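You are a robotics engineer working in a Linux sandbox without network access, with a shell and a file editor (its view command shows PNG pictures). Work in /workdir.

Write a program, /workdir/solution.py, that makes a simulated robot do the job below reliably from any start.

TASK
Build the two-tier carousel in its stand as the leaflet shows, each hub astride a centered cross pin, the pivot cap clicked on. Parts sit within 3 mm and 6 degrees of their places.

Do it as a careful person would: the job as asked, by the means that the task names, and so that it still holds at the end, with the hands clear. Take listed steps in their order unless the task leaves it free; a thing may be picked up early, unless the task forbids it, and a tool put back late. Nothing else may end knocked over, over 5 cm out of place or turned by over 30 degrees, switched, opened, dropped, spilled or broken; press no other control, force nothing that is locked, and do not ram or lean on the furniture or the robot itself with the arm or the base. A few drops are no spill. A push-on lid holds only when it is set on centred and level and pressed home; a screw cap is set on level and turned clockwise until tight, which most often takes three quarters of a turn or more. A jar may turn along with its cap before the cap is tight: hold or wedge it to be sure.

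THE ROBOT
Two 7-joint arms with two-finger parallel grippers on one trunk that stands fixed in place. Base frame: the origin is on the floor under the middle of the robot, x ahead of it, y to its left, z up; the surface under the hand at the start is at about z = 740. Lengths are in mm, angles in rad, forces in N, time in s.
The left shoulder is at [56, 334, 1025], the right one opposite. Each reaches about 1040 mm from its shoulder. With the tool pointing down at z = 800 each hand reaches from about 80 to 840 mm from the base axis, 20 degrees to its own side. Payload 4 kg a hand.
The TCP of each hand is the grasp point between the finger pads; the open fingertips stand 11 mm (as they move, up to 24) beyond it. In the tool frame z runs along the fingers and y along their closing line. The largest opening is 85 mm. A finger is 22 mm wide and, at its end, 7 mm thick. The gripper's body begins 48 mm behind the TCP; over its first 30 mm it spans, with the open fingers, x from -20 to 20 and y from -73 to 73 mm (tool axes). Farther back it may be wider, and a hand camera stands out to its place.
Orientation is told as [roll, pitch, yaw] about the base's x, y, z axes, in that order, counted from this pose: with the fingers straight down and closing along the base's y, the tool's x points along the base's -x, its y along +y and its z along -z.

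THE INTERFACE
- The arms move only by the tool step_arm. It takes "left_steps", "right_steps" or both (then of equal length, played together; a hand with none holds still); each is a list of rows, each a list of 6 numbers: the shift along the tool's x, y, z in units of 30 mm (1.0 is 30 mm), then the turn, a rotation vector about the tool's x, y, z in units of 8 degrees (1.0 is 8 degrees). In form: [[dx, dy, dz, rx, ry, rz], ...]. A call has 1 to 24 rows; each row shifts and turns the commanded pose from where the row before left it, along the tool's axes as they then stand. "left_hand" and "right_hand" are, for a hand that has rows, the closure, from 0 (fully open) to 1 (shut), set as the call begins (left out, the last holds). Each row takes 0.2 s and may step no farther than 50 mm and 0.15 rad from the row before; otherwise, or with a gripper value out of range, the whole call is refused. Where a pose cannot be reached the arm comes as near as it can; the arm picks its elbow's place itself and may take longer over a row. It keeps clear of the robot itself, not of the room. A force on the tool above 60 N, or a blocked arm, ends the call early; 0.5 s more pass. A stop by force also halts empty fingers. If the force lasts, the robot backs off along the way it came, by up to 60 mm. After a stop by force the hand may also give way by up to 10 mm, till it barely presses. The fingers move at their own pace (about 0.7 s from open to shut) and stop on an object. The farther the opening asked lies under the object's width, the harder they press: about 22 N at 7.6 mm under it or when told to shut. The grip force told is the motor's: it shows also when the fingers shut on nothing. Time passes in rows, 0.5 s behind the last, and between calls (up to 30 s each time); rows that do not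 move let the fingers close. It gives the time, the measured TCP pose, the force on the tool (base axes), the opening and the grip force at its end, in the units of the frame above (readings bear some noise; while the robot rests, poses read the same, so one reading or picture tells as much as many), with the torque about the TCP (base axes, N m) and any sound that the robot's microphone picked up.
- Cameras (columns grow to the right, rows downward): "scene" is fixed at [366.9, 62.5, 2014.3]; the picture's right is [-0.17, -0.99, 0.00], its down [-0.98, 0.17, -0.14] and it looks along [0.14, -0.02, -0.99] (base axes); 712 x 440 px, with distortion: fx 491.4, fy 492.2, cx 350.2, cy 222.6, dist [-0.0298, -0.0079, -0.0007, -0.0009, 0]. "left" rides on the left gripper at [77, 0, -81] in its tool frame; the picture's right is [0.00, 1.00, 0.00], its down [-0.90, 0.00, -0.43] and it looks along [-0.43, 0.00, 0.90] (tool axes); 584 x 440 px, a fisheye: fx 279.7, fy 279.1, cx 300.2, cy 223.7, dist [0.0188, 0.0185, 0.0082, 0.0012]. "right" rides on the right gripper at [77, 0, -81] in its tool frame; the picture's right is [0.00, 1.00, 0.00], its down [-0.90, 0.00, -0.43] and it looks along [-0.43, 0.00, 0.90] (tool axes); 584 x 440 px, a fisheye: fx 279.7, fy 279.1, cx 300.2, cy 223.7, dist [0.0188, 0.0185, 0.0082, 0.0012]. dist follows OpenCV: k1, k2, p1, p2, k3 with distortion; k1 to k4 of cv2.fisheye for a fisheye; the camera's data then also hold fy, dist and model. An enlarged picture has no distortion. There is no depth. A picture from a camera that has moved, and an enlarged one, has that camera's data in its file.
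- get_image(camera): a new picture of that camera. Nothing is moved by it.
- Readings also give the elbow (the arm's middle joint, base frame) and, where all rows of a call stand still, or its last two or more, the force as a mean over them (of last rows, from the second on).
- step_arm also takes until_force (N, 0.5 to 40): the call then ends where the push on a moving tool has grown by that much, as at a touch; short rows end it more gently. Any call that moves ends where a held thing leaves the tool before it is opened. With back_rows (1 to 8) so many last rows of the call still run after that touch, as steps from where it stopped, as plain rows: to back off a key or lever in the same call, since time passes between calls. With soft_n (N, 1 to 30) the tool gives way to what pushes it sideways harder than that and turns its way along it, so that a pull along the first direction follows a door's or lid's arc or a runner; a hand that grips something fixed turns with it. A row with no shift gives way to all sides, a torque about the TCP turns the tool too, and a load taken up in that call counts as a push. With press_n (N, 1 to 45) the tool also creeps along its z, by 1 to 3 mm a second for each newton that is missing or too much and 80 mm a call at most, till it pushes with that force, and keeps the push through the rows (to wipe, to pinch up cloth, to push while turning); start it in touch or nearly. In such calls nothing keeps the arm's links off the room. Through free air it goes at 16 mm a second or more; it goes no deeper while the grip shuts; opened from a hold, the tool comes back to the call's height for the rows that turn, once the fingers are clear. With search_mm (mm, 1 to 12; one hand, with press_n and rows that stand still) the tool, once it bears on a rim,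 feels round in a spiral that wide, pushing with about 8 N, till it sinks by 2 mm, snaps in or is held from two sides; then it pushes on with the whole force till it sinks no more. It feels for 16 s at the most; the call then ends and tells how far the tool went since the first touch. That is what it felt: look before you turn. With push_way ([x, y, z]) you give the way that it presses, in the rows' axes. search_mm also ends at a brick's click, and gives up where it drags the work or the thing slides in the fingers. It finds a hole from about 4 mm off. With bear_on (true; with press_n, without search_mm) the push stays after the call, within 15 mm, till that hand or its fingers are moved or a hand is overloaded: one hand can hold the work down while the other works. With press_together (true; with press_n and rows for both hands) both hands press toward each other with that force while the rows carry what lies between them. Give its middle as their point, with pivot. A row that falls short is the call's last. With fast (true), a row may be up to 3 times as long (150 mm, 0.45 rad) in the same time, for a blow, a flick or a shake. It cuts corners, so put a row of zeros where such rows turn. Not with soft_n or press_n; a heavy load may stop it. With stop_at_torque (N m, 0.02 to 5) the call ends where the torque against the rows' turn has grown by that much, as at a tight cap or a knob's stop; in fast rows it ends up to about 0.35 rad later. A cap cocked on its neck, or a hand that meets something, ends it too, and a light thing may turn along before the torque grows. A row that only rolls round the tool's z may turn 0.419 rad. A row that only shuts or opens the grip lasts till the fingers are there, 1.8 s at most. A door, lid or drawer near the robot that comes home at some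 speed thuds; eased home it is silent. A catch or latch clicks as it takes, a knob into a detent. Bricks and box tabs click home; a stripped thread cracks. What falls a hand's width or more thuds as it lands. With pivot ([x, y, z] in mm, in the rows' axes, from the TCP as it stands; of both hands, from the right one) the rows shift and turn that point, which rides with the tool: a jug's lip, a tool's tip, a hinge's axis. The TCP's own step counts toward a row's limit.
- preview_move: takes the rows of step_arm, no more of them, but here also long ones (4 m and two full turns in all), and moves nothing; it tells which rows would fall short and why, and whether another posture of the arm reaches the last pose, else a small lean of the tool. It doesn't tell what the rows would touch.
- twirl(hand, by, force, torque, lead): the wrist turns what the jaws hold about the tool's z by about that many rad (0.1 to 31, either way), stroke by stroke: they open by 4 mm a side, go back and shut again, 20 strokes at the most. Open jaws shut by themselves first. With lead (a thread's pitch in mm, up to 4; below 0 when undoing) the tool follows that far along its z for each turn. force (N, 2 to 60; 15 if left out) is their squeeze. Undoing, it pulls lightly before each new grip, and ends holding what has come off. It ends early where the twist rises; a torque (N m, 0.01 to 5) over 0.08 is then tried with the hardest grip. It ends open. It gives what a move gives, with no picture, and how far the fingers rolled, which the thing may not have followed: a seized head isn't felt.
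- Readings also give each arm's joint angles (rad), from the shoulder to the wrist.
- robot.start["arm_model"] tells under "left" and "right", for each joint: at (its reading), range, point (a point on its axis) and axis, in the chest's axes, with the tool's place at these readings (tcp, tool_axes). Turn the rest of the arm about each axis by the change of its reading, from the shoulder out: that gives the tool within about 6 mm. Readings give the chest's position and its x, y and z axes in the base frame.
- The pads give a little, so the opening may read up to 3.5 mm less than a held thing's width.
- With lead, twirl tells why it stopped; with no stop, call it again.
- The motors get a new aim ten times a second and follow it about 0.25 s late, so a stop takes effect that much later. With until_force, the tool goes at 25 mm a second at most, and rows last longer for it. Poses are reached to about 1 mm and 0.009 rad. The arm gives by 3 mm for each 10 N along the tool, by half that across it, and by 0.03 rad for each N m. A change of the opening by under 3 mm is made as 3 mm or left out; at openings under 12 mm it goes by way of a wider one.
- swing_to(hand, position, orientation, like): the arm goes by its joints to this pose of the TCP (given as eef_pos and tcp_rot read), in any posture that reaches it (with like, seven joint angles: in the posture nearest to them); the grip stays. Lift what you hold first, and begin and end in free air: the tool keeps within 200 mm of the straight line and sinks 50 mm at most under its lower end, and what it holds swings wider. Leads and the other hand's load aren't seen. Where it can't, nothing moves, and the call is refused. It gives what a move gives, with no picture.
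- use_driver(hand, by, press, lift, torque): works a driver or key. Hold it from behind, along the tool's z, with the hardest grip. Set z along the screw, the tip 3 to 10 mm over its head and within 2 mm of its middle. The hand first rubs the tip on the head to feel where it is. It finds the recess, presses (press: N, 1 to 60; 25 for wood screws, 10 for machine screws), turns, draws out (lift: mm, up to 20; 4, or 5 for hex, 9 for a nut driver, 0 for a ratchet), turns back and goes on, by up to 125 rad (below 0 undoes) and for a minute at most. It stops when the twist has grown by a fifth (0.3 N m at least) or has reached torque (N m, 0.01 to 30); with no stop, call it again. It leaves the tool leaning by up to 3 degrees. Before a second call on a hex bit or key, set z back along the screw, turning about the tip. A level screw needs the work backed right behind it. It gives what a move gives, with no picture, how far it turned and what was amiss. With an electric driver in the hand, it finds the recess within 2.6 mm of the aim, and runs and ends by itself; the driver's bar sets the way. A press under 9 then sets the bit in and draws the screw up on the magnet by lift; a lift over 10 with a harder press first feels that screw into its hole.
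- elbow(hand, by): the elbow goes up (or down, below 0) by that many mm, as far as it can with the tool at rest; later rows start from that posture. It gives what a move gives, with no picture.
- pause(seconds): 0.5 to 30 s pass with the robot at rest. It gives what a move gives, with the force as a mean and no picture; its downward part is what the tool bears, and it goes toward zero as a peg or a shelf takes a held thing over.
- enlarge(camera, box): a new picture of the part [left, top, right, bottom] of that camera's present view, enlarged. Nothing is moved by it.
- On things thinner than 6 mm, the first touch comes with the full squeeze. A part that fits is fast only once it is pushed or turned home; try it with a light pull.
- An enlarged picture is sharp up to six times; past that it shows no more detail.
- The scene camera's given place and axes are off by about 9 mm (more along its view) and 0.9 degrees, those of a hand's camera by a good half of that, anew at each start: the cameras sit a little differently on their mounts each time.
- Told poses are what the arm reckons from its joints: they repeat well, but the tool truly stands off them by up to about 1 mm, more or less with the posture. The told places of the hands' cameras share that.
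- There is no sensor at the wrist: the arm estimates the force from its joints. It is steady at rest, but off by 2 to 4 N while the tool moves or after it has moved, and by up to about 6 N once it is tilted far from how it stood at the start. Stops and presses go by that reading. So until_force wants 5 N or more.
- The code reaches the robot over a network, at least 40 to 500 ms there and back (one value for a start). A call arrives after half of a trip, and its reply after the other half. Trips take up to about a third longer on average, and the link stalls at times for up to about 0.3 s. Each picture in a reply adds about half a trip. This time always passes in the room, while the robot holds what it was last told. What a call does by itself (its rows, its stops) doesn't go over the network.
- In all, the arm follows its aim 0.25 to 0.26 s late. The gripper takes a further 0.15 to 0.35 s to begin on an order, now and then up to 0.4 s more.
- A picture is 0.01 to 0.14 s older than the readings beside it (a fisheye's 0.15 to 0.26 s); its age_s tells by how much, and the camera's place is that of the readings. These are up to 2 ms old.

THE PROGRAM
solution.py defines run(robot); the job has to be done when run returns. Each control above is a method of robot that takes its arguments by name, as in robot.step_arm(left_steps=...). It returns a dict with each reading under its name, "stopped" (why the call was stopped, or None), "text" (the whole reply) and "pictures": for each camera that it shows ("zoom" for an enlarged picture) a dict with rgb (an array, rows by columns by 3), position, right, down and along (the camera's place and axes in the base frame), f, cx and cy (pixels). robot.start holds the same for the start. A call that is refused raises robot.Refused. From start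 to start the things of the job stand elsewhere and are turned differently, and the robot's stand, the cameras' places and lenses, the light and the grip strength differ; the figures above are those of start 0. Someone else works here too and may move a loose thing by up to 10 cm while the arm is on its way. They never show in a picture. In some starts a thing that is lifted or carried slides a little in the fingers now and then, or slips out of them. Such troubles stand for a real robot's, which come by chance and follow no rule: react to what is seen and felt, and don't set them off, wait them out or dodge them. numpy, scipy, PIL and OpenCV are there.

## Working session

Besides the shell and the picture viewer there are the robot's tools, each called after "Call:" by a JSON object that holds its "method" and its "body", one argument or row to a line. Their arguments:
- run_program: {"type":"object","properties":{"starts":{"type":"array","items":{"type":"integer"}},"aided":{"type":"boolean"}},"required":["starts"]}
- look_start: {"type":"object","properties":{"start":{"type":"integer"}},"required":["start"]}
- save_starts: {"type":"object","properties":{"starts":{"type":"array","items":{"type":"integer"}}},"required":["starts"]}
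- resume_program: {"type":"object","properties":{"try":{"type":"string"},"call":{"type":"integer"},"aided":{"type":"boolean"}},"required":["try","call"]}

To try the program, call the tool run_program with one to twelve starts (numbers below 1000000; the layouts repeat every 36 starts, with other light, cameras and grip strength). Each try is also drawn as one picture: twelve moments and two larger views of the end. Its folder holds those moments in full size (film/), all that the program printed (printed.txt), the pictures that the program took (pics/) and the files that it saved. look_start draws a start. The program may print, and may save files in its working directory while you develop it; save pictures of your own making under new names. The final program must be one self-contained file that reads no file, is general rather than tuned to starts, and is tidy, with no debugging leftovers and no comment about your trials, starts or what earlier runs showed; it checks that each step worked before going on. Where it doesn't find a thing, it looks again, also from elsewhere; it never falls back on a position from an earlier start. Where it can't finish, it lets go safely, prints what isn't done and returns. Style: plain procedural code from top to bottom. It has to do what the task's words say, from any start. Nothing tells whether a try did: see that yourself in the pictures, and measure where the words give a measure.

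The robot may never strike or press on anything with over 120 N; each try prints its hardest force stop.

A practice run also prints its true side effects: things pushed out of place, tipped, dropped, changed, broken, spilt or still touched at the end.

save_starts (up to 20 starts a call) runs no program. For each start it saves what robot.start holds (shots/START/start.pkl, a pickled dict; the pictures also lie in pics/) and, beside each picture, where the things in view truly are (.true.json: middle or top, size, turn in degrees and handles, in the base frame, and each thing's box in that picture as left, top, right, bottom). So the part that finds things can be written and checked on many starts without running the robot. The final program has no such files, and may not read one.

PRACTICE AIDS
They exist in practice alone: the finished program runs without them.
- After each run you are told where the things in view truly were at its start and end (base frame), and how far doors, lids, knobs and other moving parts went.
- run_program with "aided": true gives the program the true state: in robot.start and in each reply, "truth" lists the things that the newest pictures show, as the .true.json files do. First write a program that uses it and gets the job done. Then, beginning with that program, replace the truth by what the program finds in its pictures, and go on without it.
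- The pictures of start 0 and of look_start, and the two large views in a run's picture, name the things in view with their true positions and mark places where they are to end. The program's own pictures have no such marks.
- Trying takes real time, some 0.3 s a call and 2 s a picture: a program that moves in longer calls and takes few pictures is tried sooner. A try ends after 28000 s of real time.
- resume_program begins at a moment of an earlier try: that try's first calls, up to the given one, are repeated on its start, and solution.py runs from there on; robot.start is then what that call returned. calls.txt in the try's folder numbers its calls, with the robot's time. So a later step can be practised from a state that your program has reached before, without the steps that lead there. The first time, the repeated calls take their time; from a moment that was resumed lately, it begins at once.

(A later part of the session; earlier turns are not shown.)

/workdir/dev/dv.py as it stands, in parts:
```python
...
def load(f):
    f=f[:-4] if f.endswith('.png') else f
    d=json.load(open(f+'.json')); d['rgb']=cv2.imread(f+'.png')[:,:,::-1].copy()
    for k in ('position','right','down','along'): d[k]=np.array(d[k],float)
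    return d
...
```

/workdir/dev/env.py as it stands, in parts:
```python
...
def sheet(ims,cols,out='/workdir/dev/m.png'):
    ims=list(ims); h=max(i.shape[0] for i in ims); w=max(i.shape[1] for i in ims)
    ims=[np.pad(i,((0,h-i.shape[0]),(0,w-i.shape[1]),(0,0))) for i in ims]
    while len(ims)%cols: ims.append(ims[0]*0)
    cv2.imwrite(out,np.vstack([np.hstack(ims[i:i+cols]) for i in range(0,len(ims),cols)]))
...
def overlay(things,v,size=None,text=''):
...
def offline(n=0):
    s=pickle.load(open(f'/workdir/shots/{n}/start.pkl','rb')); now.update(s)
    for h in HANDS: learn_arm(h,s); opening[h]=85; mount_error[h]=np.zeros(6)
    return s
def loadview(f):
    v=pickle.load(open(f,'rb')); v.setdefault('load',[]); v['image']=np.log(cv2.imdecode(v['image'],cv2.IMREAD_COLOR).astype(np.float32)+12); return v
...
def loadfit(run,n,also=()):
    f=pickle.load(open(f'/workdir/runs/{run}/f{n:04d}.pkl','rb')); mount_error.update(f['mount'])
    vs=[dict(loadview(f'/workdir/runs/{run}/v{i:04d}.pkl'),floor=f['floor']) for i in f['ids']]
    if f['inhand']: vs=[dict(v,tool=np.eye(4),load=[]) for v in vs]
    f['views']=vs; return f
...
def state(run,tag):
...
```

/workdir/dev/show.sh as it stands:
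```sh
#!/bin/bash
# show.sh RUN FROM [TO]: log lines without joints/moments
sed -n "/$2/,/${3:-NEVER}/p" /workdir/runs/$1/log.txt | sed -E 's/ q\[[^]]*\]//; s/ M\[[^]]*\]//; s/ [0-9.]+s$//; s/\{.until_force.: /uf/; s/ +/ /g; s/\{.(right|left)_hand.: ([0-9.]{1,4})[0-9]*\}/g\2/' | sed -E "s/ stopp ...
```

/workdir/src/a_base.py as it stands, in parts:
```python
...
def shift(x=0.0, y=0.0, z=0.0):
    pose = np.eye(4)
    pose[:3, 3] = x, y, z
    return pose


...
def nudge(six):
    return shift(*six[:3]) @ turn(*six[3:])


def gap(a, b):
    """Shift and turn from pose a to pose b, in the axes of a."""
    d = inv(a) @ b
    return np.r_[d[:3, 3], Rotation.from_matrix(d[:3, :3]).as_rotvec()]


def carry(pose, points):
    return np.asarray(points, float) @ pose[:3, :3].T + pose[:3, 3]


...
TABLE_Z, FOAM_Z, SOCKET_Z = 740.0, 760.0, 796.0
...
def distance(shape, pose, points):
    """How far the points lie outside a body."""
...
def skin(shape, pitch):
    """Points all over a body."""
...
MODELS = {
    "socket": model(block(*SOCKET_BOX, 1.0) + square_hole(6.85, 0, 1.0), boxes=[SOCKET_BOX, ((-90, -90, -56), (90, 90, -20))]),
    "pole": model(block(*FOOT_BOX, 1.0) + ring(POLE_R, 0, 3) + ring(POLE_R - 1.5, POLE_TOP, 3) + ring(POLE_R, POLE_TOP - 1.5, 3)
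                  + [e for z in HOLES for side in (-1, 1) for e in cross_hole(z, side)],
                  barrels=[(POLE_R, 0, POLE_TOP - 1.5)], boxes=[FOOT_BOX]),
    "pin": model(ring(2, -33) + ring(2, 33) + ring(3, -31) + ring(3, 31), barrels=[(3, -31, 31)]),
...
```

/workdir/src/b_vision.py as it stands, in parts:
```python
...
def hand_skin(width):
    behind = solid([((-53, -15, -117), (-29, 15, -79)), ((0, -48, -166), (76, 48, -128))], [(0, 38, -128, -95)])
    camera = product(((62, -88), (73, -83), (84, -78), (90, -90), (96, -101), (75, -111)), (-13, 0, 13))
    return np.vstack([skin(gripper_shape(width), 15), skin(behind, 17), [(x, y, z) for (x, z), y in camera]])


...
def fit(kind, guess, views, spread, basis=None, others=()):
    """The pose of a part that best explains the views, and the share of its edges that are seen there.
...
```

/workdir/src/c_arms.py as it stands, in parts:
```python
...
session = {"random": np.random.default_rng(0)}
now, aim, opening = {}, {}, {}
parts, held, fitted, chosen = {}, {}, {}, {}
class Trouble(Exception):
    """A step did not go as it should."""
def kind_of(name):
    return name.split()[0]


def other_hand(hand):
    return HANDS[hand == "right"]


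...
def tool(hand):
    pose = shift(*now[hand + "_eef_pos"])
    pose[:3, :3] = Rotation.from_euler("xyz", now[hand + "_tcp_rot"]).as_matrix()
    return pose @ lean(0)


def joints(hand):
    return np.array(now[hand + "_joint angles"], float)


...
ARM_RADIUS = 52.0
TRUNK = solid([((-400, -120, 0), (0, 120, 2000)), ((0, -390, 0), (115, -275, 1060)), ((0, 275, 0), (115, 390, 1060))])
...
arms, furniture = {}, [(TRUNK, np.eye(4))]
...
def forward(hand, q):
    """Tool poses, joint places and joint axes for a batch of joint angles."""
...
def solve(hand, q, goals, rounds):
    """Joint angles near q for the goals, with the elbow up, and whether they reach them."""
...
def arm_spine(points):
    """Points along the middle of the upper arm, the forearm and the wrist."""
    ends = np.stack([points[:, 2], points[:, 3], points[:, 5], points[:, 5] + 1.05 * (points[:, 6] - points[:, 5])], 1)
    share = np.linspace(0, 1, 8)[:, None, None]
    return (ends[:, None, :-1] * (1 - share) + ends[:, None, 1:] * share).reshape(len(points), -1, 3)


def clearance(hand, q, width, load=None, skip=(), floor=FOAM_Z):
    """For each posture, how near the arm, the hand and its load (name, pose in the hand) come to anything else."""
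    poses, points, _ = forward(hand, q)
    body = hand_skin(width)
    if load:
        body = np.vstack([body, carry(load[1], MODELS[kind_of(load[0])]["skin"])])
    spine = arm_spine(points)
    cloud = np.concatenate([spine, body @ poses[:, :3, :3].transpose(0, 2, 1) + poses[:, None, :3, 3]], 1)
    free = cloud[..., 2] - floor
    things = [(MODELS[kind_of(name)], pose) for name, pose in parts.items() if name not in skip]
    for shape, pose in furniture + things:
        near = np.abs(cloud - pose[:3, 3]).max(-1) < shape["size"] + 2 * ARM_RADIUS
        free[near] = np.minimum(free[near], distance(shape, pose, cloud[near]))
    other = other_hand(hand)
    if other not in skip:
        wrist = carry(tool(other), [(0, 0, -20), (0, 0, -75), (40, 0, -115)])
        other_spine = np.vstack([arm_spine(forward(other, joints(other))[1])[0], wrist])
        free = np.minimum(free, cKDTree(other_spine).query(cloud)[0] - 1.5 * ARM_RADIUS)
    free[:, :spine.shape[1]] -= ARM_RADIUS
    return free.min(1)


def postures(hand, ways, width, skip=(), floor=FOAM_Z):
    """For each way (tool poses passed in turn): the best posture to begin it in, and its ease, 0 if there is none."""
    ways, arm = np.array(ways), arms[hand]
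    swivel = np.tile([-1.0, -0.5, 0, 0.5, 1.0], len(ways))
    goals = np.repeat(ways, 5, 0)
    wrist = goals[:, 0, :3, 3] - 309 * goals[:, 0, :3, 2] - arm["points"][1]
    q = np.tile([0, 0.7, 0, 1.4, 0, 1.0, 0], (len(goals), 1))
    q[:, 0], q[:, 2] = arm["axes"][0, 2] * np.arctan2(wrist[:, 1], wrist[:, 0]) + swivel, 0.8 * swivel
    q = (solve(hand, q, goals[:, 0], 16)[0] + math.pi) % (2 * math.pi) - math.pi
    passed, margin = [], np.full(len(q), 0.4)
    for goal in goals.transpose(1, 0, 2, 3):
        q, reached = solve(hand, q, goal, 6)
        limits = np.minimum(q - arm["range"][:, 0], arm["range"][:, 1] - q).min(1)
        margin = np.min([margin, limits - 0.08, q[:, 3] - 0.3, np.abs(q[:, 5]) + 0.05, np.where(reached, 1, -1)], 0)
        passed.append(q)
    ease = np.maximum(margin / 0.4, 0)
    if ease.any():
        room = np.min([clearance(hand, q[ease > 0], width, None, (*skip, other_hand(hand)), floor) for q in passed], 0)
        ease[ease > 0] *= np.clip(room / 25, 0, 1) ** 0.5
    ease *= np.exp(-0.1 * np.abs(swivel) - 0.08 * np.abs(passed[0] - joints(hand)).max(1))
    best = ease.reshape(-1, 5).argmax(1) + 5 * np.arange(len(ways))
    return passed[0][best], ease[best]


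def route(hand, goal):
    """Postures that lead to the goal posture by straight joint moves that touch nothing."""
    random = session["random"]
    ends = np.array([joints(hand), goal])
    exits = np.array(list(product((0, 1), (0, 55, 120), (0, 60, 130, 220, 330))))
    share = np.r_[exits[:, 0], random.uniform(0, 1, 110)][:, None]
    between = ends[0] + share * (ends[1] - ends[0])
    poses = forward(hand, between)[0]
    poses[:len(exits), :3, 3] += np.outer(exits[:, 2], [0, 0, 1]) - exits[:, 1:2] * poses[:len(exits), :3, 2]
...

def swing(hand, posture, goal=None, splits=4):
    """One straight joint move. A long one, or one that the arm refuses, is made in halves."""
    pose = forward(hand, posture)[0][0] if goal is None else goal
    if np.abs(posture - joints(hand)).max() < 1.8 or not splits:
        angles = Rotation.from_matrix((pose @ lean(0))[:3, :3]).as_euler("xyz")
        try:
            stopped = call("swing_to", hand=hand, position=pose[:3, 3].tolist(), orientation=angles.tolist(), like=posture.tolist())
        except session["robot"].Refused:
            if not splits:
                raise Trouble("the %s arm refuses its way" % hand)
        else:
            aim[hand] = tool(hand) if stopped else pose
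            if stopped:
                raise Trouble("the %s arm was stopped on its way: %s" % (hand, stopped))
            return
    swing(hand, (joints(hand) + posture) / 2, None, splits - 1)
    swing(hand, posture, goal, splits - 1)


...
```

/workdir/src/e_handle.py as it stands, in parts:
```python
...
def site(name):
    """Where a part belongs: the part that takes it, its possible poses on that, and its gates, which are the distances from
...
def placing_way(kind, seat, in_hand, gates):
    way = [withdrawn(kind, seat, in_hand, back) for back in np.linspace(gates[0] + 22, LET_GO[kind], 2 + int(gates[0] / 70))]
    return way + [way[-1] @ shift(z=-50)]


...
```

View /workdir/dev/m.png

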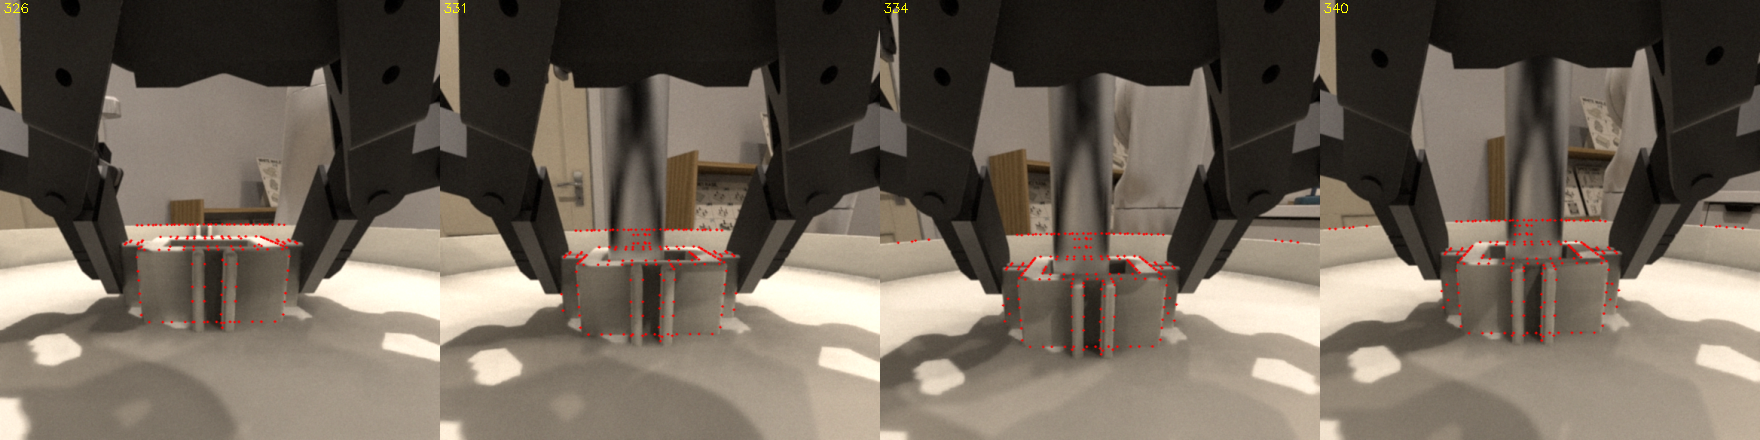

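```bash
cd /workdir && ls runs/018_start9 | grep -v -e "^v0" -e "^f0"; ls runs/018_start9/film; dev/show.sh 018_start9 "survey took" "SNAPSHOT tray1_held" | grep -e " pole" -e " socket" -e TOUCH -e "=====" | cut -c1-120; grep -h -A3 '"carousel stand"' shots/9/*scene.true.json | head -8; python3 - <<'EOF'
import json,glob
for f in glob.glob('/workdir/shots/9/**/*scene*.true.json',recursive=True):
    for t in json.load(open(f)) if isinstance(json.load(open(f)),list) else json.load(open(f)).get('things',[]):
        if 'stand' in str(t): print(t)
EOF
```

```text
calls.txt
film
film.png
log.txt
pics
printed.txt
s_hub1.pkl
s_hub1_held.pkl
s_pin1.pkl
s_pin1_held.pkl
s_pole.pkl
s_pole_held.pkl
s_survey.pkl
s_tray1_held.pkl
s_trouble.pkl
solution.py
00_0s.png
01_27s.png
02_62s.png
03_87s.png
04_127s.png
05_160s.png
06_226s.png
07_280s.png
08_387s.png
09_485s.png
10_633s.png
11_642s.png
 socket [ 344.79 -155.38 796.04] rpy [ -0. -0.02 146.33]
 pole [ 671.64 -325.15 781.65] rpy [90.06 0.01 -0.12]
===== pole
 fit1 pole v[102, 105] s=0.44 d=[-0.61 0.18 -0.88 0.57 -0.03 0.18] [ 670.98 -324.97 780.92] rpy [90.63 -0.02 0.06]
 fit2 pole v[109] s=0.44 d=[ 0.26 0.21 0.17 -0.01 0.01 0.04] [ 671.23 -324.76 781.08] rpy [90.62 -0.01 0.1 ]
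 fit3 pole v[113] s=0.49 d=[-0.15 0.03 0.01 0. 0. -0. ] [ 671.08 -324.72 781.09] rpy [90.62 -0.01 0.1 ]
SNAPSHOT pole_held call 116
 fit4 pole INHAND v[125] s=0.57 d=[-0.25 0.13 -1.63 -0.04 0.85 0.38] [ 70.75 0.06 100.35] rpy [-141.03 -8.91 100.77]
 fit5 socket v[122, 125] s=0.70 d=[ 0.96 -0.11 -0.21 0.01 -0.04 -0.18] [ 344.05 -154.76 795.83] rpy [ 0.01 -0.05 146.16]
 fit6 pole INHAND v[131] s=0.66 d=[ 0.01 0.03 -0.1 -0.04 0.02 -0.2 ] [ 70.84 0.02 100.4 ] rpy [-141.04 -9.06 100.9 ]
 fit7 socket v[131] s=0.60 d=[ 0.11 -0.14 -0. -0. -0. 0.03] [ 344.04 -154.57 795.83] rpy [ 0.01 -0.06 146.18]
 fit8 pole INHAND v[135] s=0.64 d=[-0.03 -0.04 -0.22 -0.03 0.2 0.03] [ 71.31 -0.08 100.3 ] rpy [-140.84 -9.1 100.83]
 fit9 socket v[135] s=0.56 d=[-0.07 -0.19 -0.03 -0. -0. 0.02] [ 344.2 -154.46 795.81] rpy [ 0. -0.06 146.21]
 fit10 socket v[140, 143] s=0.55 d=[ 0.2 0.31 -0.23 0.02 -0.02 0.25] [ 343.87 -154.6 795.58] rpy [ 0.02 -0.08 146.46]
 fit11 pole v[140, 143] s=0.44 d=[ 0.01 -0.16 -0.05 -0.27 0.01 0.08] [ 343.66 -154.56 795.82] rpy [ -0.13 0.05 -123.38]
RESULT pole [ 0.07 -0.2 0.25 -0.05 0.08 0.16]
SNAPSHOT pole call 144
===== pin 1
 fit16 pole v[167, 170] s=0.42 d=[0.45 0.01 0.26 0.07 0.01 0.08] [ 343.42 -154.94 796.09] rpy [ -0.06 0.07 -123.3 ]
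 fit18 pole v[176] s=0.50 d=[-0.08 0.19 -0.02 -0. -0. 0. ] [ 343.62 -154.98 796.07] rpy [ -0.06 0.06 -123.3 ]
 fit20 pole v[180] s=0.59 d=[-0.02 0.12 -0.01 0. -0. 0. ] [ 343.73 -155.03 796.06] rpy [ -0.06 0.06 -123.3 ]
 fit21 pole v[185, 188] s=0.60 d=[-0.29 0.04 -0.14 0.13 0.01 -0.03] [ 343.93 -154.81 795.92] rpy [ 0.07 0.07 -123.33]
 fit24 pole v[195] s=0.58 d=[ 0.5 -0.02 0.12 0.02 0.01 0.03] [ 343.64 -155.21 796.04] rpy [ 0.09 0.08 -123.3 ]
 fit25 pole v[203, 206] s=0.58 d=[-0.23 0.31 0.03 0.02 0.01 0.01] [ 344.02 -155.2 796.07] rpy [ 0.11 0.09 -123.29]
 fit28 pole v[215] s=0.59 d=[ 0. -0.16 -0. 0. -0. -0. ] [ 343.89 -155.11 796.07] rpy [ 0.11 0.08 -123.29]
 fit29 pole v[223, 226] s=0.57 d=[-0.02 0.02 -0.14 0.03 0.03 -0.02] [ 343.92 -155.11 795.93] rpy [ 0.15 0.12 -123.31]
 fit31 pole v[230, 233] s=0.58 d=[ 0.09 0.05 0.11 -0.02 0.01 0. ] [ 343.91 -155.21 796.04] rpy [ 0.12 0.12 -123.31]
===== hub 1
 fit37 pole v[264, 267] s=0.41 d=[-0.2 0.14 -0.51 0.04 -0.11 0. ] [ 344.14 -155.12 795.53] rpy [ 0.16 0.02 -123.31]
 fit39 pole v[273] s=0.49 d=[-0.18 0.01 -0. -0. -0.04 0. ] [ 344.25 -154.98 795.53] rpy [ 0.16 -0.03 -123.31]
 fit41 pole v[277] s=0.55 d=[-0.09 0.04 0. -0. -0. -0. ] [ 344.33 -154.92 795.53] rpy [ 0.16 -0.03 -123.31]
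 fit43 pole v[285] s=0.62 d=[-0.09 0.03 -0. -0. -0. 0. ] [ 344.4 -154.86 795.53] rpy [ 0.16 -0.03 -123.31]
 fit45 pole v[288] s=0.56 d=[-0.07 0.02 -0. -0. -0.01 0. ] [ 344.46 -154.81 795.53] rpy [ 0.16 -0.04 -123.31]
 fit46 pole v[293, 296] s=0.65 d=[-0.02 0.07 0.24 0.01 0.03 0. ] [ 344.53 -154.83 795.77] rpy [ 0.17 -0.01 -123.31]
===== tray 1
{'name': 'carousel stand', 'centre': [344.0, -154.0, 768.0], 'size': [180.0, 180.0, 56.0], 'yaw': -124.0, 'tilt': 0, 'foot_top_z': [740.0, 796.0], 'box': [314, 194, 380, 260]}grep: shots/9/*scene.true.json: No such file or directory
```

```bash
cd /workdir && grep -n -e "swing" -e "step_" runs/018_start9/log.txt | sed -n '/#29[0-9] /,/#329 /p' | sed -E 's/ M\[[^]]*\]//' | cut -c1-170; python3 - <<'EOF'
exec(open('/workdir/dev/env.py').read())
run='018_start9'
sheet([overlay([],loadview(f'/workdir/runs/{run}/v{i:04d}.pkl'),440,str(i)) for i in (296,320)]+[cv2.resize(cv2.imread(f'/workdir/runs/{run}/film/09_485s.png'),(700,440))],3)
EOF
```

```text
292:  #290 t459 step_ l n3  p[310.5, -131.6, 910.5] F[0.6, -0.4, 0.8] w50.4 q[1.64 0.47 0.39 2.12 1.5  0.31 0.98]  
293:  #291 t460 step_ l n2  p[326.8, -106.9, 910.5] F[0.6, 1.1, 0.9] w50.4 q[1.6  0.44 0.41 2.18 1.71 0.28 0.82]  
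295:  #294 t463 step_ l n3  p[294.2, -157.5, 909.8] F[-0.2, -1.2, -0.5] w50.4 q[1.67 0.5  0.35 2.05 1.34 0.36 1.09]  
297:  #297 t466 step_ l n2  p[310.9, -131.8, 911.0] F[-0.6, -1.7, -0.9] w50.4 q[1.66 0.47 0.41 2.12 1.5  0.3  0.98]  
303:  #298 t470 swing l n0  p[365.8, 245.8, 821.9] F[1.1, -0.4, -0.3] w50.4 q[0.82 0.73 0.06 1.98 0.59 1.03 0.4 ]  
304:  #299 t472 step_ l n1 {'left_hand': 0.03529411764705881} p[365.9, 245.7, 821.8] F[0.9, -0.4, -0.2] w82.3 q[0.82 0.73 0.06 1.98 0.59 1.03 0.4 ]  
305:  #300 t473 step_ l n2  p[336.2, 247.5, 821.9] F[0.6, -0.2, 1.2] w82.3 q[0.87 0.71 0.04 2.06 0.58 1.   0.34]  
307:  #303 t476 step_ l n3  p[395.9, 244.0, 821.3] F[-1.0, 0.0, -0.5] w82.3 q[0.78 0.76 0.06 1.9  0.6  1.06 0.46]  
309:  #306 t479 step_ l n2  p[365.7, 245.2, 821.4] F[1.2, 0.5, -0.8] w82.3 q[0.82 0.73 0.05 1.98 0.6  1.03 0.4 ]  
311:  #307 t481 step_ l n5 {'until_force': 7} p[365.7, 246.6, 797.2] F[1.8, 0.8, -0.3] w82.3 q[0.82 0.79 0.06 1.99 0.61 0.98 0.36]  
314:  #310 t485 step_ l n6 {'until_force': 7} p[365.7, 246.5, 769.8] F[0.5, 1.3, -0.4] w82.3 q[0.83 0.86 0.06 1.98 0.63 0.92 0.32]  
315:  #311 t486 step_ l n1  p[365.9, 246.1, 767.1] F[0.4, 1.3, 0.2] w82.3 q[0.83 0.86 0.06 1.98 0.63 0.92 0.32]  
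318:  #314 t489 step_ l n1 {'left_hand': 0.388235294117647} p[365.7, 246.2, 767.1] F[0.3, 1.2, 0.4] w61.9 q[0.83 0.86 0.06 1.98 0.63 0.92 0.32]  
319:  #315 t491 step_ l n7 {'until_force': 15} p[366.2, 246.0, 792.4] F[1.3, 0.3, -4.7] w61.9 q[0.82 0.8  0.05 1.99 0.62 0.97 0.35]  
320:  #316 t492 step_ l n4  p[366.1, 246.4, 847.7] F[1.3, 1.6, -6.3] w61.9 q[0.8  0.67 0.04 1.98 0.59 1.1  0.43]  
322:  #317 t502 swing l n0  p[268.9, 66.5, 1178.6] F[-1.8, -0.5, -5.6] w61.9 q[ 0.67  0.18  0.01  1.29 -0.26  1.87 -0.94]  
323:  #318 t505 swing l n0  p[347.6, -150.7, 1123.8] F[-1.4, -0.1, -3.0] w61.9 q[ 0.62  0.48 -0.06  1.23 -0.71  1.41 -1.54]  
326:  #321 t508 step_ l n1  p[346.8, -150.5, 1113.8] F[-2.7, -1.4, -2.7] w61.9 q[ 0.62  0.48 -0.06  1.26 -0.71  1.38 -1.53]  
327:  #322 t509 step_ l n1  p[346.7, -150.3, 1104.4] F[-3.2, -1.2, -3.2] w61.9 q[ 0.62  0.49 -0.06  1.28 -0.72  1.36 -1.51]  
329:  #324 t512 step_ l n7 {'until_force': 7} p[346.7, -150.3, 1095.7] F[-2.4, -1.2, -2.7] w61.9 q[ 0.62  0.49 -0.06  1.3  -0.72  1.34 -1.49]  
332:  #327 t520 step_ l n24 {'until_force': 10} p[347.2, -151.1, 977.3] F[-0.2, -0.1, -1.9] w61.9 q[ 0.6   0.6  -0.09  1.52 -0.78  1.09 -1.26]  
333:  #328 t523 step_ l n15 {'until_force': 10} p[347.2, -150.6, 902.8] F[-1.5, -1.4, -3.3] w61.9 q[ 0.58  0.71 -0.12  1.6  -0.83  0.95 -1.12]  
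334:  #329 t524 step_ l n2  p[347.1, -150.1, 902.4] F[-2.3, -0.7, -2.8] w61.9 q[ 0.58  0.65 -0.13  1.73 -0.94  0.8  -1.14]  
```

View /workdir/dev/m.png

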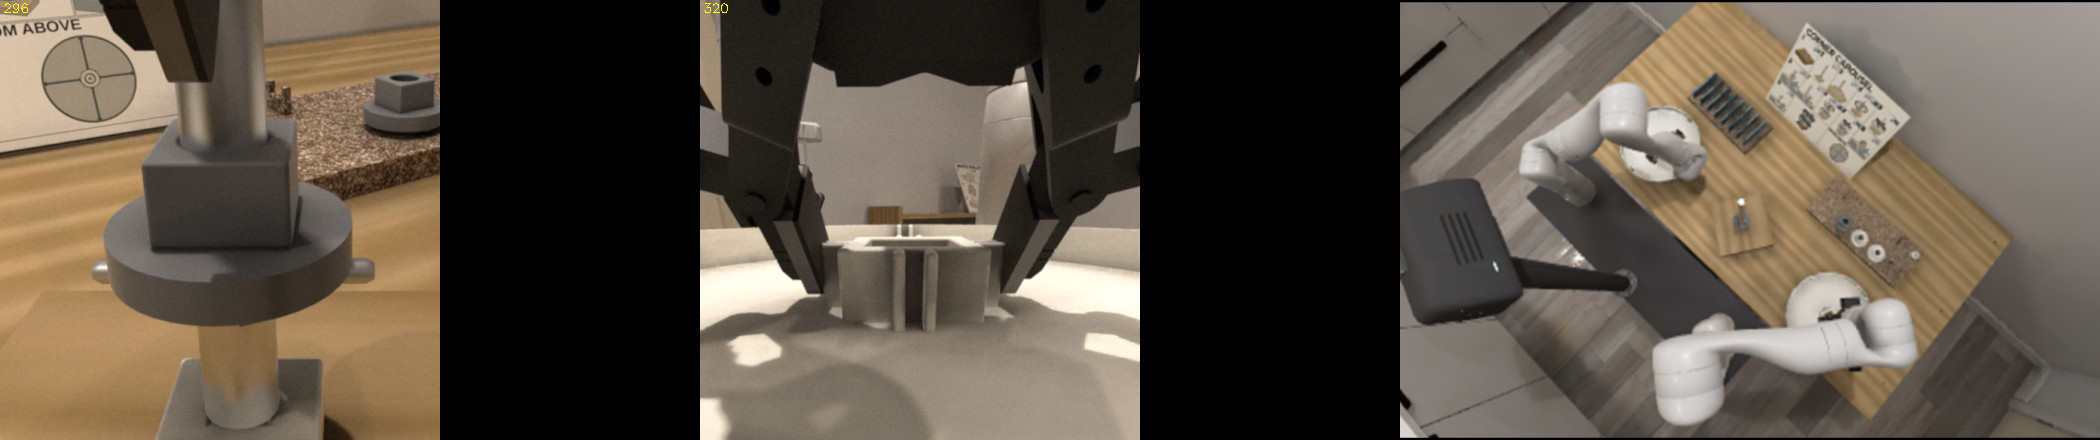

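```bash
cd /workdir && cat > dev/t4.py <<'EOF'
exec(open('/workdir/dev/env.py').read())
offline(9); state('018_start9','hub1')
hand='left'
def trace(a,b,w,load=None,n=40):
    q=np.linspace(a,b,n); P=forward(hand,q)[0]
    body=hand_skin(w)
    if load: body=carry(load[1],skin(MODELS['tray'],5))
    d=[distance(MODELS['pole'],parts['pole'],carry(p,body)).min() for p in P]
    print(np.round(d,0)); print(np.round(P[::4,:3,3]).T)
trace([1.66,.47,.41,2.12,1.5,.3,.98],[.82,.73,.06,1.98,.59,1.03,.4],50)
state('018_start9','tray1_held')
trace([.67,.18,.01,1.29,-.26,1.87,-.94],[.62,.48,-.06,1.23,-.71,1.41,-1.54],62,held['left'])
print(len(hand_skin(50)),{k:len(m['skin']) for k,m in MODELS.items()})
EOF
python3 dev/t4.py; sed -n 296,300p runs/018_start9/calls.txt | cut -c1-300
```

```text
[ 21.   9.  -1.  -4.   2.  -0.   8.   8.  17.  26.  34.  43.  52.  59.  67.  76.  85.  94.  94.  97.  99. 105. 108. 111. 116. 118. 122. 126. 128. 137. 142. 146. 150.
 154. 154. 158. 161. 164. 168. 171.]
[[ 310.  349.  381.  407.  425.  434.  434.  426.  410.  388.]
 [-133. -102.  -66.  -24.   20.   65.  110.  153.  191.  224.]
 [ 910.  902.  893.  882.  871.  860.  850.  840.  831.  825.]]
[84. 78. 75. 73. 72. 66. 59. 55. 53. 50. 48. 46. 44. 42. 41. 40. 39. 38. 37. 36. 36. 35. 34. 33. 32. 32. 31. 30. 30. 29. 29. 28. 27. 27. 26. 26. 25. 25. 24. 24.]
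[[ 270.  277.  284.  290.  297.  304.  312.  320.  328.  337.]
 [  68.   44.   21.   -3.  -26.  -49.  -71.  -93. -115. -135.]
 [1177. 1169. 1162. 1156. 1150. 1145. 1140. 1135. 1131. 1127.]]
551 {'socket': 478, 'pole': 111, 'pin': 15, 'hub': 50, 'tray': 915, 'partition': 90, 'collar': 38, 'cap': 27}
296 465.7 s step_arm
297 470.2 s swing_to
298 471.8 s step_arm
299 472.9 s step_arm
300 474.2 s pause
```

```bash
cd /workdir && cat > dev/t4.py <<'EOF'
exec(open('/workdir/dev/env.py').read())
offline(9); state('018_start9','hub1')
hand='left'; q=np.array([[1.66,.47,.41,2.12,1.5,.3,.98],[.82,.73,.06,1.98,.59,1.03,.4]])
print(clearance(hand,q,50), clearance(hand,q,50,skip=('right',)))
sp=arm_spine(forward(hand,q)[1]); print(np.round(distance(TRUNK,np.eye(4),sp[0])-52)); print(np.round(forward(hand,q)[1][0]))
qq=np.linspace(q[0],q[1],80); t=time.time(); c=clearance(hand,qq,50); print(time.time()-t, np.round(c[:12]))
EOF
python3 dev/t4.py
```

```text
[-3.23 33.61] [-3.23 33.61]
[ 62.  -3.  84.  48.   9.  98.  34.  22. 112.  20.  34. 126.   7.  47. 141.   1.  59. 155.  -1.  72. 149.  -3.  84. 140.]
[[  60.  330.  896.]
 [  65.  329. 1025.]
 [  63.  234. 1212.]
 [  49.  137. 1399.]
 [ 105.   33. 1227.]
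 [ 136.  -18. 1140.]
 [ 230.  -80. 1016.]]
0.12931323051452637 [-3. -1.  1.  3. -1. -5. -4. -4.  2. -0. -0.  4.]
```

```bash
cd /workdir && python3 - <<'EOF'
s=open('src/c_arms.py').read()
a=s.index('def clearance('); b=s.index('def postures(')
s=s[:a]+'''def clearance(hand, q, width, load=None, skip=(), floor=FOAM_Z):
    """How near the arm, the hand and its load (name, pose in the hand) come to other things: a row a posture, a column a thing."""
    poses, points, _ = forward(hand, q)
    body = hand_skin(width)
    if load:
        body = np.vstack([body, carry(load[1], MODELS[kind_of(load[0])]["skin"])])
    spine = arm_spine(points)
    cloud = np.concatenate([spine, body @ poses[:, :3, :3].transpose(0, 2, 1) + poses[:, None, :3, 3]], 1)
    girth = np.r_[np.full(spine.shape[1], ARM_RADIUS), np.zeros(len(body))]
    low, high = cloud.min(1) - 2 * ARM_RADIUS, cloud.max(1) + 2 * ARM_RADIUS
    room = [(cloud[..., 2] - floor - girth).min(1)]
    for shape, pose in furniture + [(MODELS[kind_of(name)], pose) for name, pose in parts.items() if name not in skip]:
        free = np.full(cloud.shape[:2], 2 * ARM_RADIUS)
        if np.any(np.all((low < pose[:3, 3] + shape["size"]) & (high > pose[:3, 3] - shape["size"]), 1)):
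            near = np.abs(cloud - pose[:3, 3]).max(-1) < shape["size"] + 2 * ARM_RADIUS
            free[near] = distance(shape, pose, cloud[near])
        room.append((free - girth).min(1))
    other = other_hand(hand)
    if other not in skip:
        wrist = carry(tool(other), [(0, 0, -20), (0, 0, -75), (40, 0, -115)])
        other_spine = np.vstack([arm_spine(forward(other, joints(other))[1])[0], wrist])
        room.append((cKDTree(other_spine).query(cloud, distance_upper_bound=200)[0] - 1.5 * ARM_RADIUS - girth).min(1))
    return np.minimum(np.transpose(room), ARM_RADIUS)


def slack(hand, q):
    """How far each posture is from the ends of the joints' ranges and from a stretched elbow."""
    limits = arms[hand]["range"]
    return np.minimum(np.minimum(q - limits[:, 0], limits[:, 1] - q).min(1) - 0.08, q[:, 3] - 0.3)


'''+s[b:]
s=s.replace('''        limits = np.minimum(q - arm["range"][:, 0], arm["range"][:, 1] - q).min(1)
        margin = np.min([margin, limits - 0.08, q[:, 3] - 0.3, np.abs(q[:, 5]) + 0.05, np.where(reached, 1, -1)], 0)
''','''        margin = np.min([margin, slack(hand, q), np.abs(q[:, 5]) + 0.05, np.where(reached, 1, -1)], 0)
''')
s=s.replace("(*skip, other_hand(hand)), floor) for q in passed], 0)","(*skip, other_hand(hand)), floor) for q in passed], (0, 2))")
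a=s.index('def route('); b=s.index('def swing(')
s=s[:a]+'''def waypoints(hand, ends):
    """Postures to pass through: backed off from either end, raised from there, and scattered between the two."""
    random = session["random"]
    exits = np.array(list(product((0, 1), (0, 55, 120), (0, 60, 130, 220, 330))))
    share = np.r_[exits[:, 0], np.clip(random.uniform(-0.2, 1.2, 190), 0, 1)][:, None]
    between = ends[0] + share * (ends[1] - ends[0])
    poses = forward(hand, between)[0]
    poses[:30, :3, 3] += np.outer(exits[:, 2], [0, 0, 1]) - exits[:, 1:2] * poses[:30, :3, 2]
    poses[30:, :3, 3] += random.uniform([-160, -130, 0], [60, 130, 380], (190, 3))
    raised = between[140:] + random.normal([0, -0.25, 0, 0, 0, 0, 0], 0.15, (80, 7))
    return np.vstack([solve(hand, between[:140], poses[:140], 10)[0], raised])


def route(hand, goal):
    """Postures that lead to the goal posture by straight joint moves that touch nothing."""
    ends = np.array([joints(hand), goal])
    nodes = waypoints(hand, ends)
    nodes = np.vstack([ends, nodes[slack(hand, nodes) > 0]])
    room = clearance(hand, nodes, opening[hand], held.get(hand))
    usable = np.all(room > np.clip(room[:2].min(0) - 2, 10, 30), 1)
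    usable[:2] = True
    nodes, room = nodes[usable], room[usable]
    apart = np.abs(nodes[:, None] - nodes)
    tight = np.maximum(0, 30 - room.min(1)) / 15
    cost = 0.5 + apart.max(-1) + 0.3 * apart[..., :4].sum(-1) + tight + tight[:, None]
    cleared = set()
    for _ in range(400):
        before, path = dijkstra(cost, indices=1, return_predecessors=True)[1], [0]
        if before[0] < 0:
            break
        while path[-1] != 1:
            path.append(before[path[-1]])
        legs = [leg for leg in zip(path, path[1:]) if leg not in cleared]
        if not legs:
            return nodes[path[1:]]
        a, b = max(legs, key=lambda leg: tight[list(leg)].max())
        q = np.linspace(nodes[a], nodes[b], 4 + int(apart[a, b] @ [35, 35, 25, 25, 15, 15, 6]))
        places = forward(hand, q)[0][:, :3, 3]
        direct = norm(places - np.linspace(places[0], places[-1], len(q)), axis=1).max() < 150
        direct &= places[:, 2].min() > places[[0, -1], 2].min() - 35
        needed = np.minimum(24, np.minimum(room[a], room[b]) - 3)
        if direct and all(np.all(clearance(hand, some, opening[hand], held.get(hand)) > needed) for some in (q[1::4], q)):
            cleared.add((a, b))
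        else:
            cost[a, b] = cost[b, a] = 0
    raise Trouble("there is no free way for the %s arm" % hand)


'''+s[b:]
open('src/c_arms.py','w').write(s)
EOF
cat > dev/t2.py <<'EOF'
exec(open('/workdir/dev/env.py').read())
offline(7); state('018_start7','trouble')
hand='left'; name,in_hand=held[hand]
kind,(base,seats,gates)=kind_of(name),site(name)
ways=[placing_way(kind,parts[base]@s,in_hand,gates) for s in seats]
q,ease=postures(hand,ways,opening[hand]); print(q,ease)
def tr(hand,g):
  for k in range(4):
    t=time.time()
    try: r=route(hand,g); print(np.round(forward(hand,r)[0][:,:3,3]).tolist(),end=' ')
    except Trouble as e: print(e)
    print(round(time.time()-t,1))
tr(hand,q[ease.argmax()])
offline(9); state('018_start9','hub1'); tr('left',np.array([.82,.73,.06,1.98,.59,1.03,.4]))
EOF
python3 dev/t2.py
```

```text
[[ 0.89  1.02 -0.53  0.59  0.45  1.6  -2.6 ]
 [ 1.02  0.97 -0.02  0.61  0.02  1.56  0.69]] [0.   0.54]
[[367.0, -304.0, 1236.0], [402.0, -237.0, 949.0]] 2.1
[[391.0, -293.0, 1085.0], [402.0, -237.0, 949.0]] 0.8
[[514.0, -247.0, 1128.0], [402.0, -237.0, 949.0]] 0.7
[[478.0, -285.0, 1107.0], [402.0, -237.0, 949.0]] 1.0
[[265.0, -66.0, 929.0], [368.0, 245.0, 821.0]] 0.8
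[[247.0, -76.0, 1034.0], [368.0, 245.0, 821.0]] 1.7
[[306.0, -24.0, 979.0], [368.0, 245.0, 821.0]] 1.7
[[220.0, -106.0, 992.0], [368.0, 245.0, 821.0]] 1.8
```

```bash
cd /workdir && cat runs/01[5-8]_*/log.txt | grep -o -e "stopped in row.*" -e "text: .*" | sed -E 's/[-0-9.]+/N/g; s/(left|right)/H/g' | cut -c1-330 | sort | uniq -c | sort -rn | head -14; dev/show.sh 017_start2 "RESULT cap" | cut -c1-200
```

```text
     24 stopped in row N (H hand): the force on the tool changed by as much as was asked; the commanded pose now lies on the row's line, as far along as the tool got 
      9 text: H joints allow a turn about the tool's z of: [N, N] | stopped in row N (H hand): the force on the tool changed by as much as was asked; the commanded pose now lies on the row's line, as far along as the tool got
      7 text: H hand out of reach, approached as far as the arm can: row N (row N: joint N at its end (N is at the shoulder); short by N mm and N rad)
      3 text: H joints allow a turn about the tool's z of: [N, N]
      1 text: H joints allow a turn about the tool's z of: [N, N] | heard: snap
      1 text: H hand out of reach, approached as far as the arm can: row N (row N: joint N, N at its end (N is at the shoulder); short by N mm and N rad)
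      1 stopped in row N (H hand): the held thing H the tool; the commanded pose is now the measured one 
```

```bash
cd /workdir && cat > dev/t5.py <<'EOF'
exec(open('/workdir/dev/env.py').read())
import os
items=[]
for run in ('016_start2','018_start1','018_start3','018_start5','018_start7'):
    last=None
    for l in open(f'runs/{run}/log.txt'):
        if '=====' in l: last=None
        m=re.match(r'\s+fit(\d+) partition INHAND',l)
        if m and last is None: items.append((run,int(m[1]))); last=1
ims=[]
for run,n in items:
    f=loadfit(run,n); g=f['pose']; pads=f['basis']
    free=[2.5,0.3,5,0.004,0.06,0.004]; frozen=[.01,.3,.01,.004,.0001,.004]
    s0=fit('partition',g,f['views'],frozen,pads,f['others'])[1]
    row=f"{run[-7:]} {n} tilt {np.degrees(math.atan2(g[0,2],g[2,2])):.0f} s0 {s0:.2f}"
    for slide in ([0,0,0,0,0,0],[0,0,4,0,0,0],[0,0,8,0,0,0],[0,0,0,0,.05,0],[0,0,0,0,-.1,0]):
        guess=pads@nudge(np.array(slide,float))@inv(pads)@g
        sf=fit('partition',guess,f['views'],frozen,pads,f['others'])[1]
        p,s=fit('partition',guess,f['views'],free,pads,f['others']); p,s=fit('partition',p,f['views'],[.6,.3,1.5,.004,.015,.004],pads,f['others'])
        e=gap(g@shift(z=-25),p@shift(z=-25))
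        row+=f" | {sf:.2f}>{s:.2f} {e[0]:5.1f}{e[2]:5.1f}{np.degrees(e[4]):5.1f}"
    print(row,flush=True)
    if len(ims)<3 and n%2: ims.append(overlay([('partition',g,f['others'])],f['views'][0],440,run))
ims.append(overlay([],loadview('runs/018_start7/v0383.pkl'),440,'mat'))
sheet(ims,4)
EOF
python3 dev/t5.py
```

```text
_start2 65 tilt 166 s0 0.53 | 0.53>0.85  -0.4 -0.3 -0.2 | 0.56>0.88  -0.6  2.5 -0.1 | 0.45>0.87  -0.7  5.4 -0.1 | 0.61>0.83   1.9 -0.5 -2.7 | 0.48>0.75  -4.5  0.1  5.0
_start2 76 tilt 180 s0 0.41 | 0.41>0.72  -0.6 -0.3  0.9 | 0.45>0.72  -0.1  3.1  1.1 | 0.33>0.69  -0.0  3.3  1.0 | 0.30>0.72  -0.6 -0.3  0.9 | 0.32>0.72  -0.2  3.1  1.1
_start2 87 tilt 180 s0 0.57 | 0.57>0.78   1.4  1.9 -2.0 | 0.53>0.78   1.4  1.9 -2.0 | 0.34>0.78   1.4  1.9 -2.1 | 0.49>0.78   1.4  1.9 -2.0 | 0.27>0.62  -1.0 -1.4  2.7
_start2 98 tilt -166 s0 0.48 | 0.48>0.82  -0.3  1.4 -0.5 | 0.50>0.82  -0.3  1.4 -0.5 | 0.35>0.82  -0.3  1.4 -0.5 | 0.58>0.82  -0.3  1.4 -0.5 | 0.37>0.82  -0.4  1.4 -0.5
_start1 64 tilt 180 s0 0.45 | 0.45>0.64   1.9  1.8 -0.8 | 0.28>0.64   2.0  1.8 -0.8 | 0.21>0.58   2.7  7.7 -0.3 | 0.49>0.64   2.0  1.8 -0.9 | 0.30>0.64   1.9  1.8 -0.8
_start3 68 tilt 166 s0 0.77 | 0.77>0.79  -0.1 -0.2  0.4 | 0.41>0.79  -0.0 -0.2  0.2 | 0.24>0.79   0.0 -0.1  0.0 | 0.44>0.77   0.8  0.8 -1.6 | 0.40>0.82  -1.9 -1.8  4.5
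_start3 79 tilt 151 s0 0.35 | 0.35>0.66  -0.7  0.6  0.1 | 0.31>0.66  -0.3  0.9 -0.6 | 0.39>0.66   2.1  4.2 -1.2 | 0.32>0.67   0.3  1.5 -2.0 | 0.27>0.65  -2.6 -0.7  4.4
_start3 90 tilt 151 s0 0.57 | 0.57>0.77  -0.5 -0.5 -0.0 | 0.37>0.78  -0.2 -0.2 -0.7 | 0.28>0.59  -1.6  3.6 -0.2 | 0.39>0.77   0.5  0.4 -2.1 | 0.36>0.79  -2.4 -1.8  4.3
_start3 101 tilt 180 s0 0.46 | 0.46>0.72   1.3  2.4 -0.2 | 0.28>0.72   1.3  2.4 -0.2 | 0.22>0.72   1.3  2.4 -0.3 | 0.33>0.72   1.3  2.4 -0.2 | 0.29>0.72   1.3  2.4 -0.2
_start5 60 tilt 180 s0 0.63 | 0.63>0.77  -0.7 -0.7  0.6 | 0.40>0.59   1.4 11.2  1.9 | 0.26>0.59   1.4 11.2  1.9 | 0.39>0.74   1.7 -6.3 -2.9 | 0.27>0.75  -0.4  0.8  0.7
_start7 60 tilt -180 s0 0.50 | 0.50>0.80  -0.6  0.6  1.6 | 0.40>0.80  -0.6  0.6  1.6 | 0.24>0.80  -0.6  0.6  1.6 | 0.49>0.80  -0.6  0.6  1.6 | 0.28>0.58   0.4 -2.0 -3.3
```

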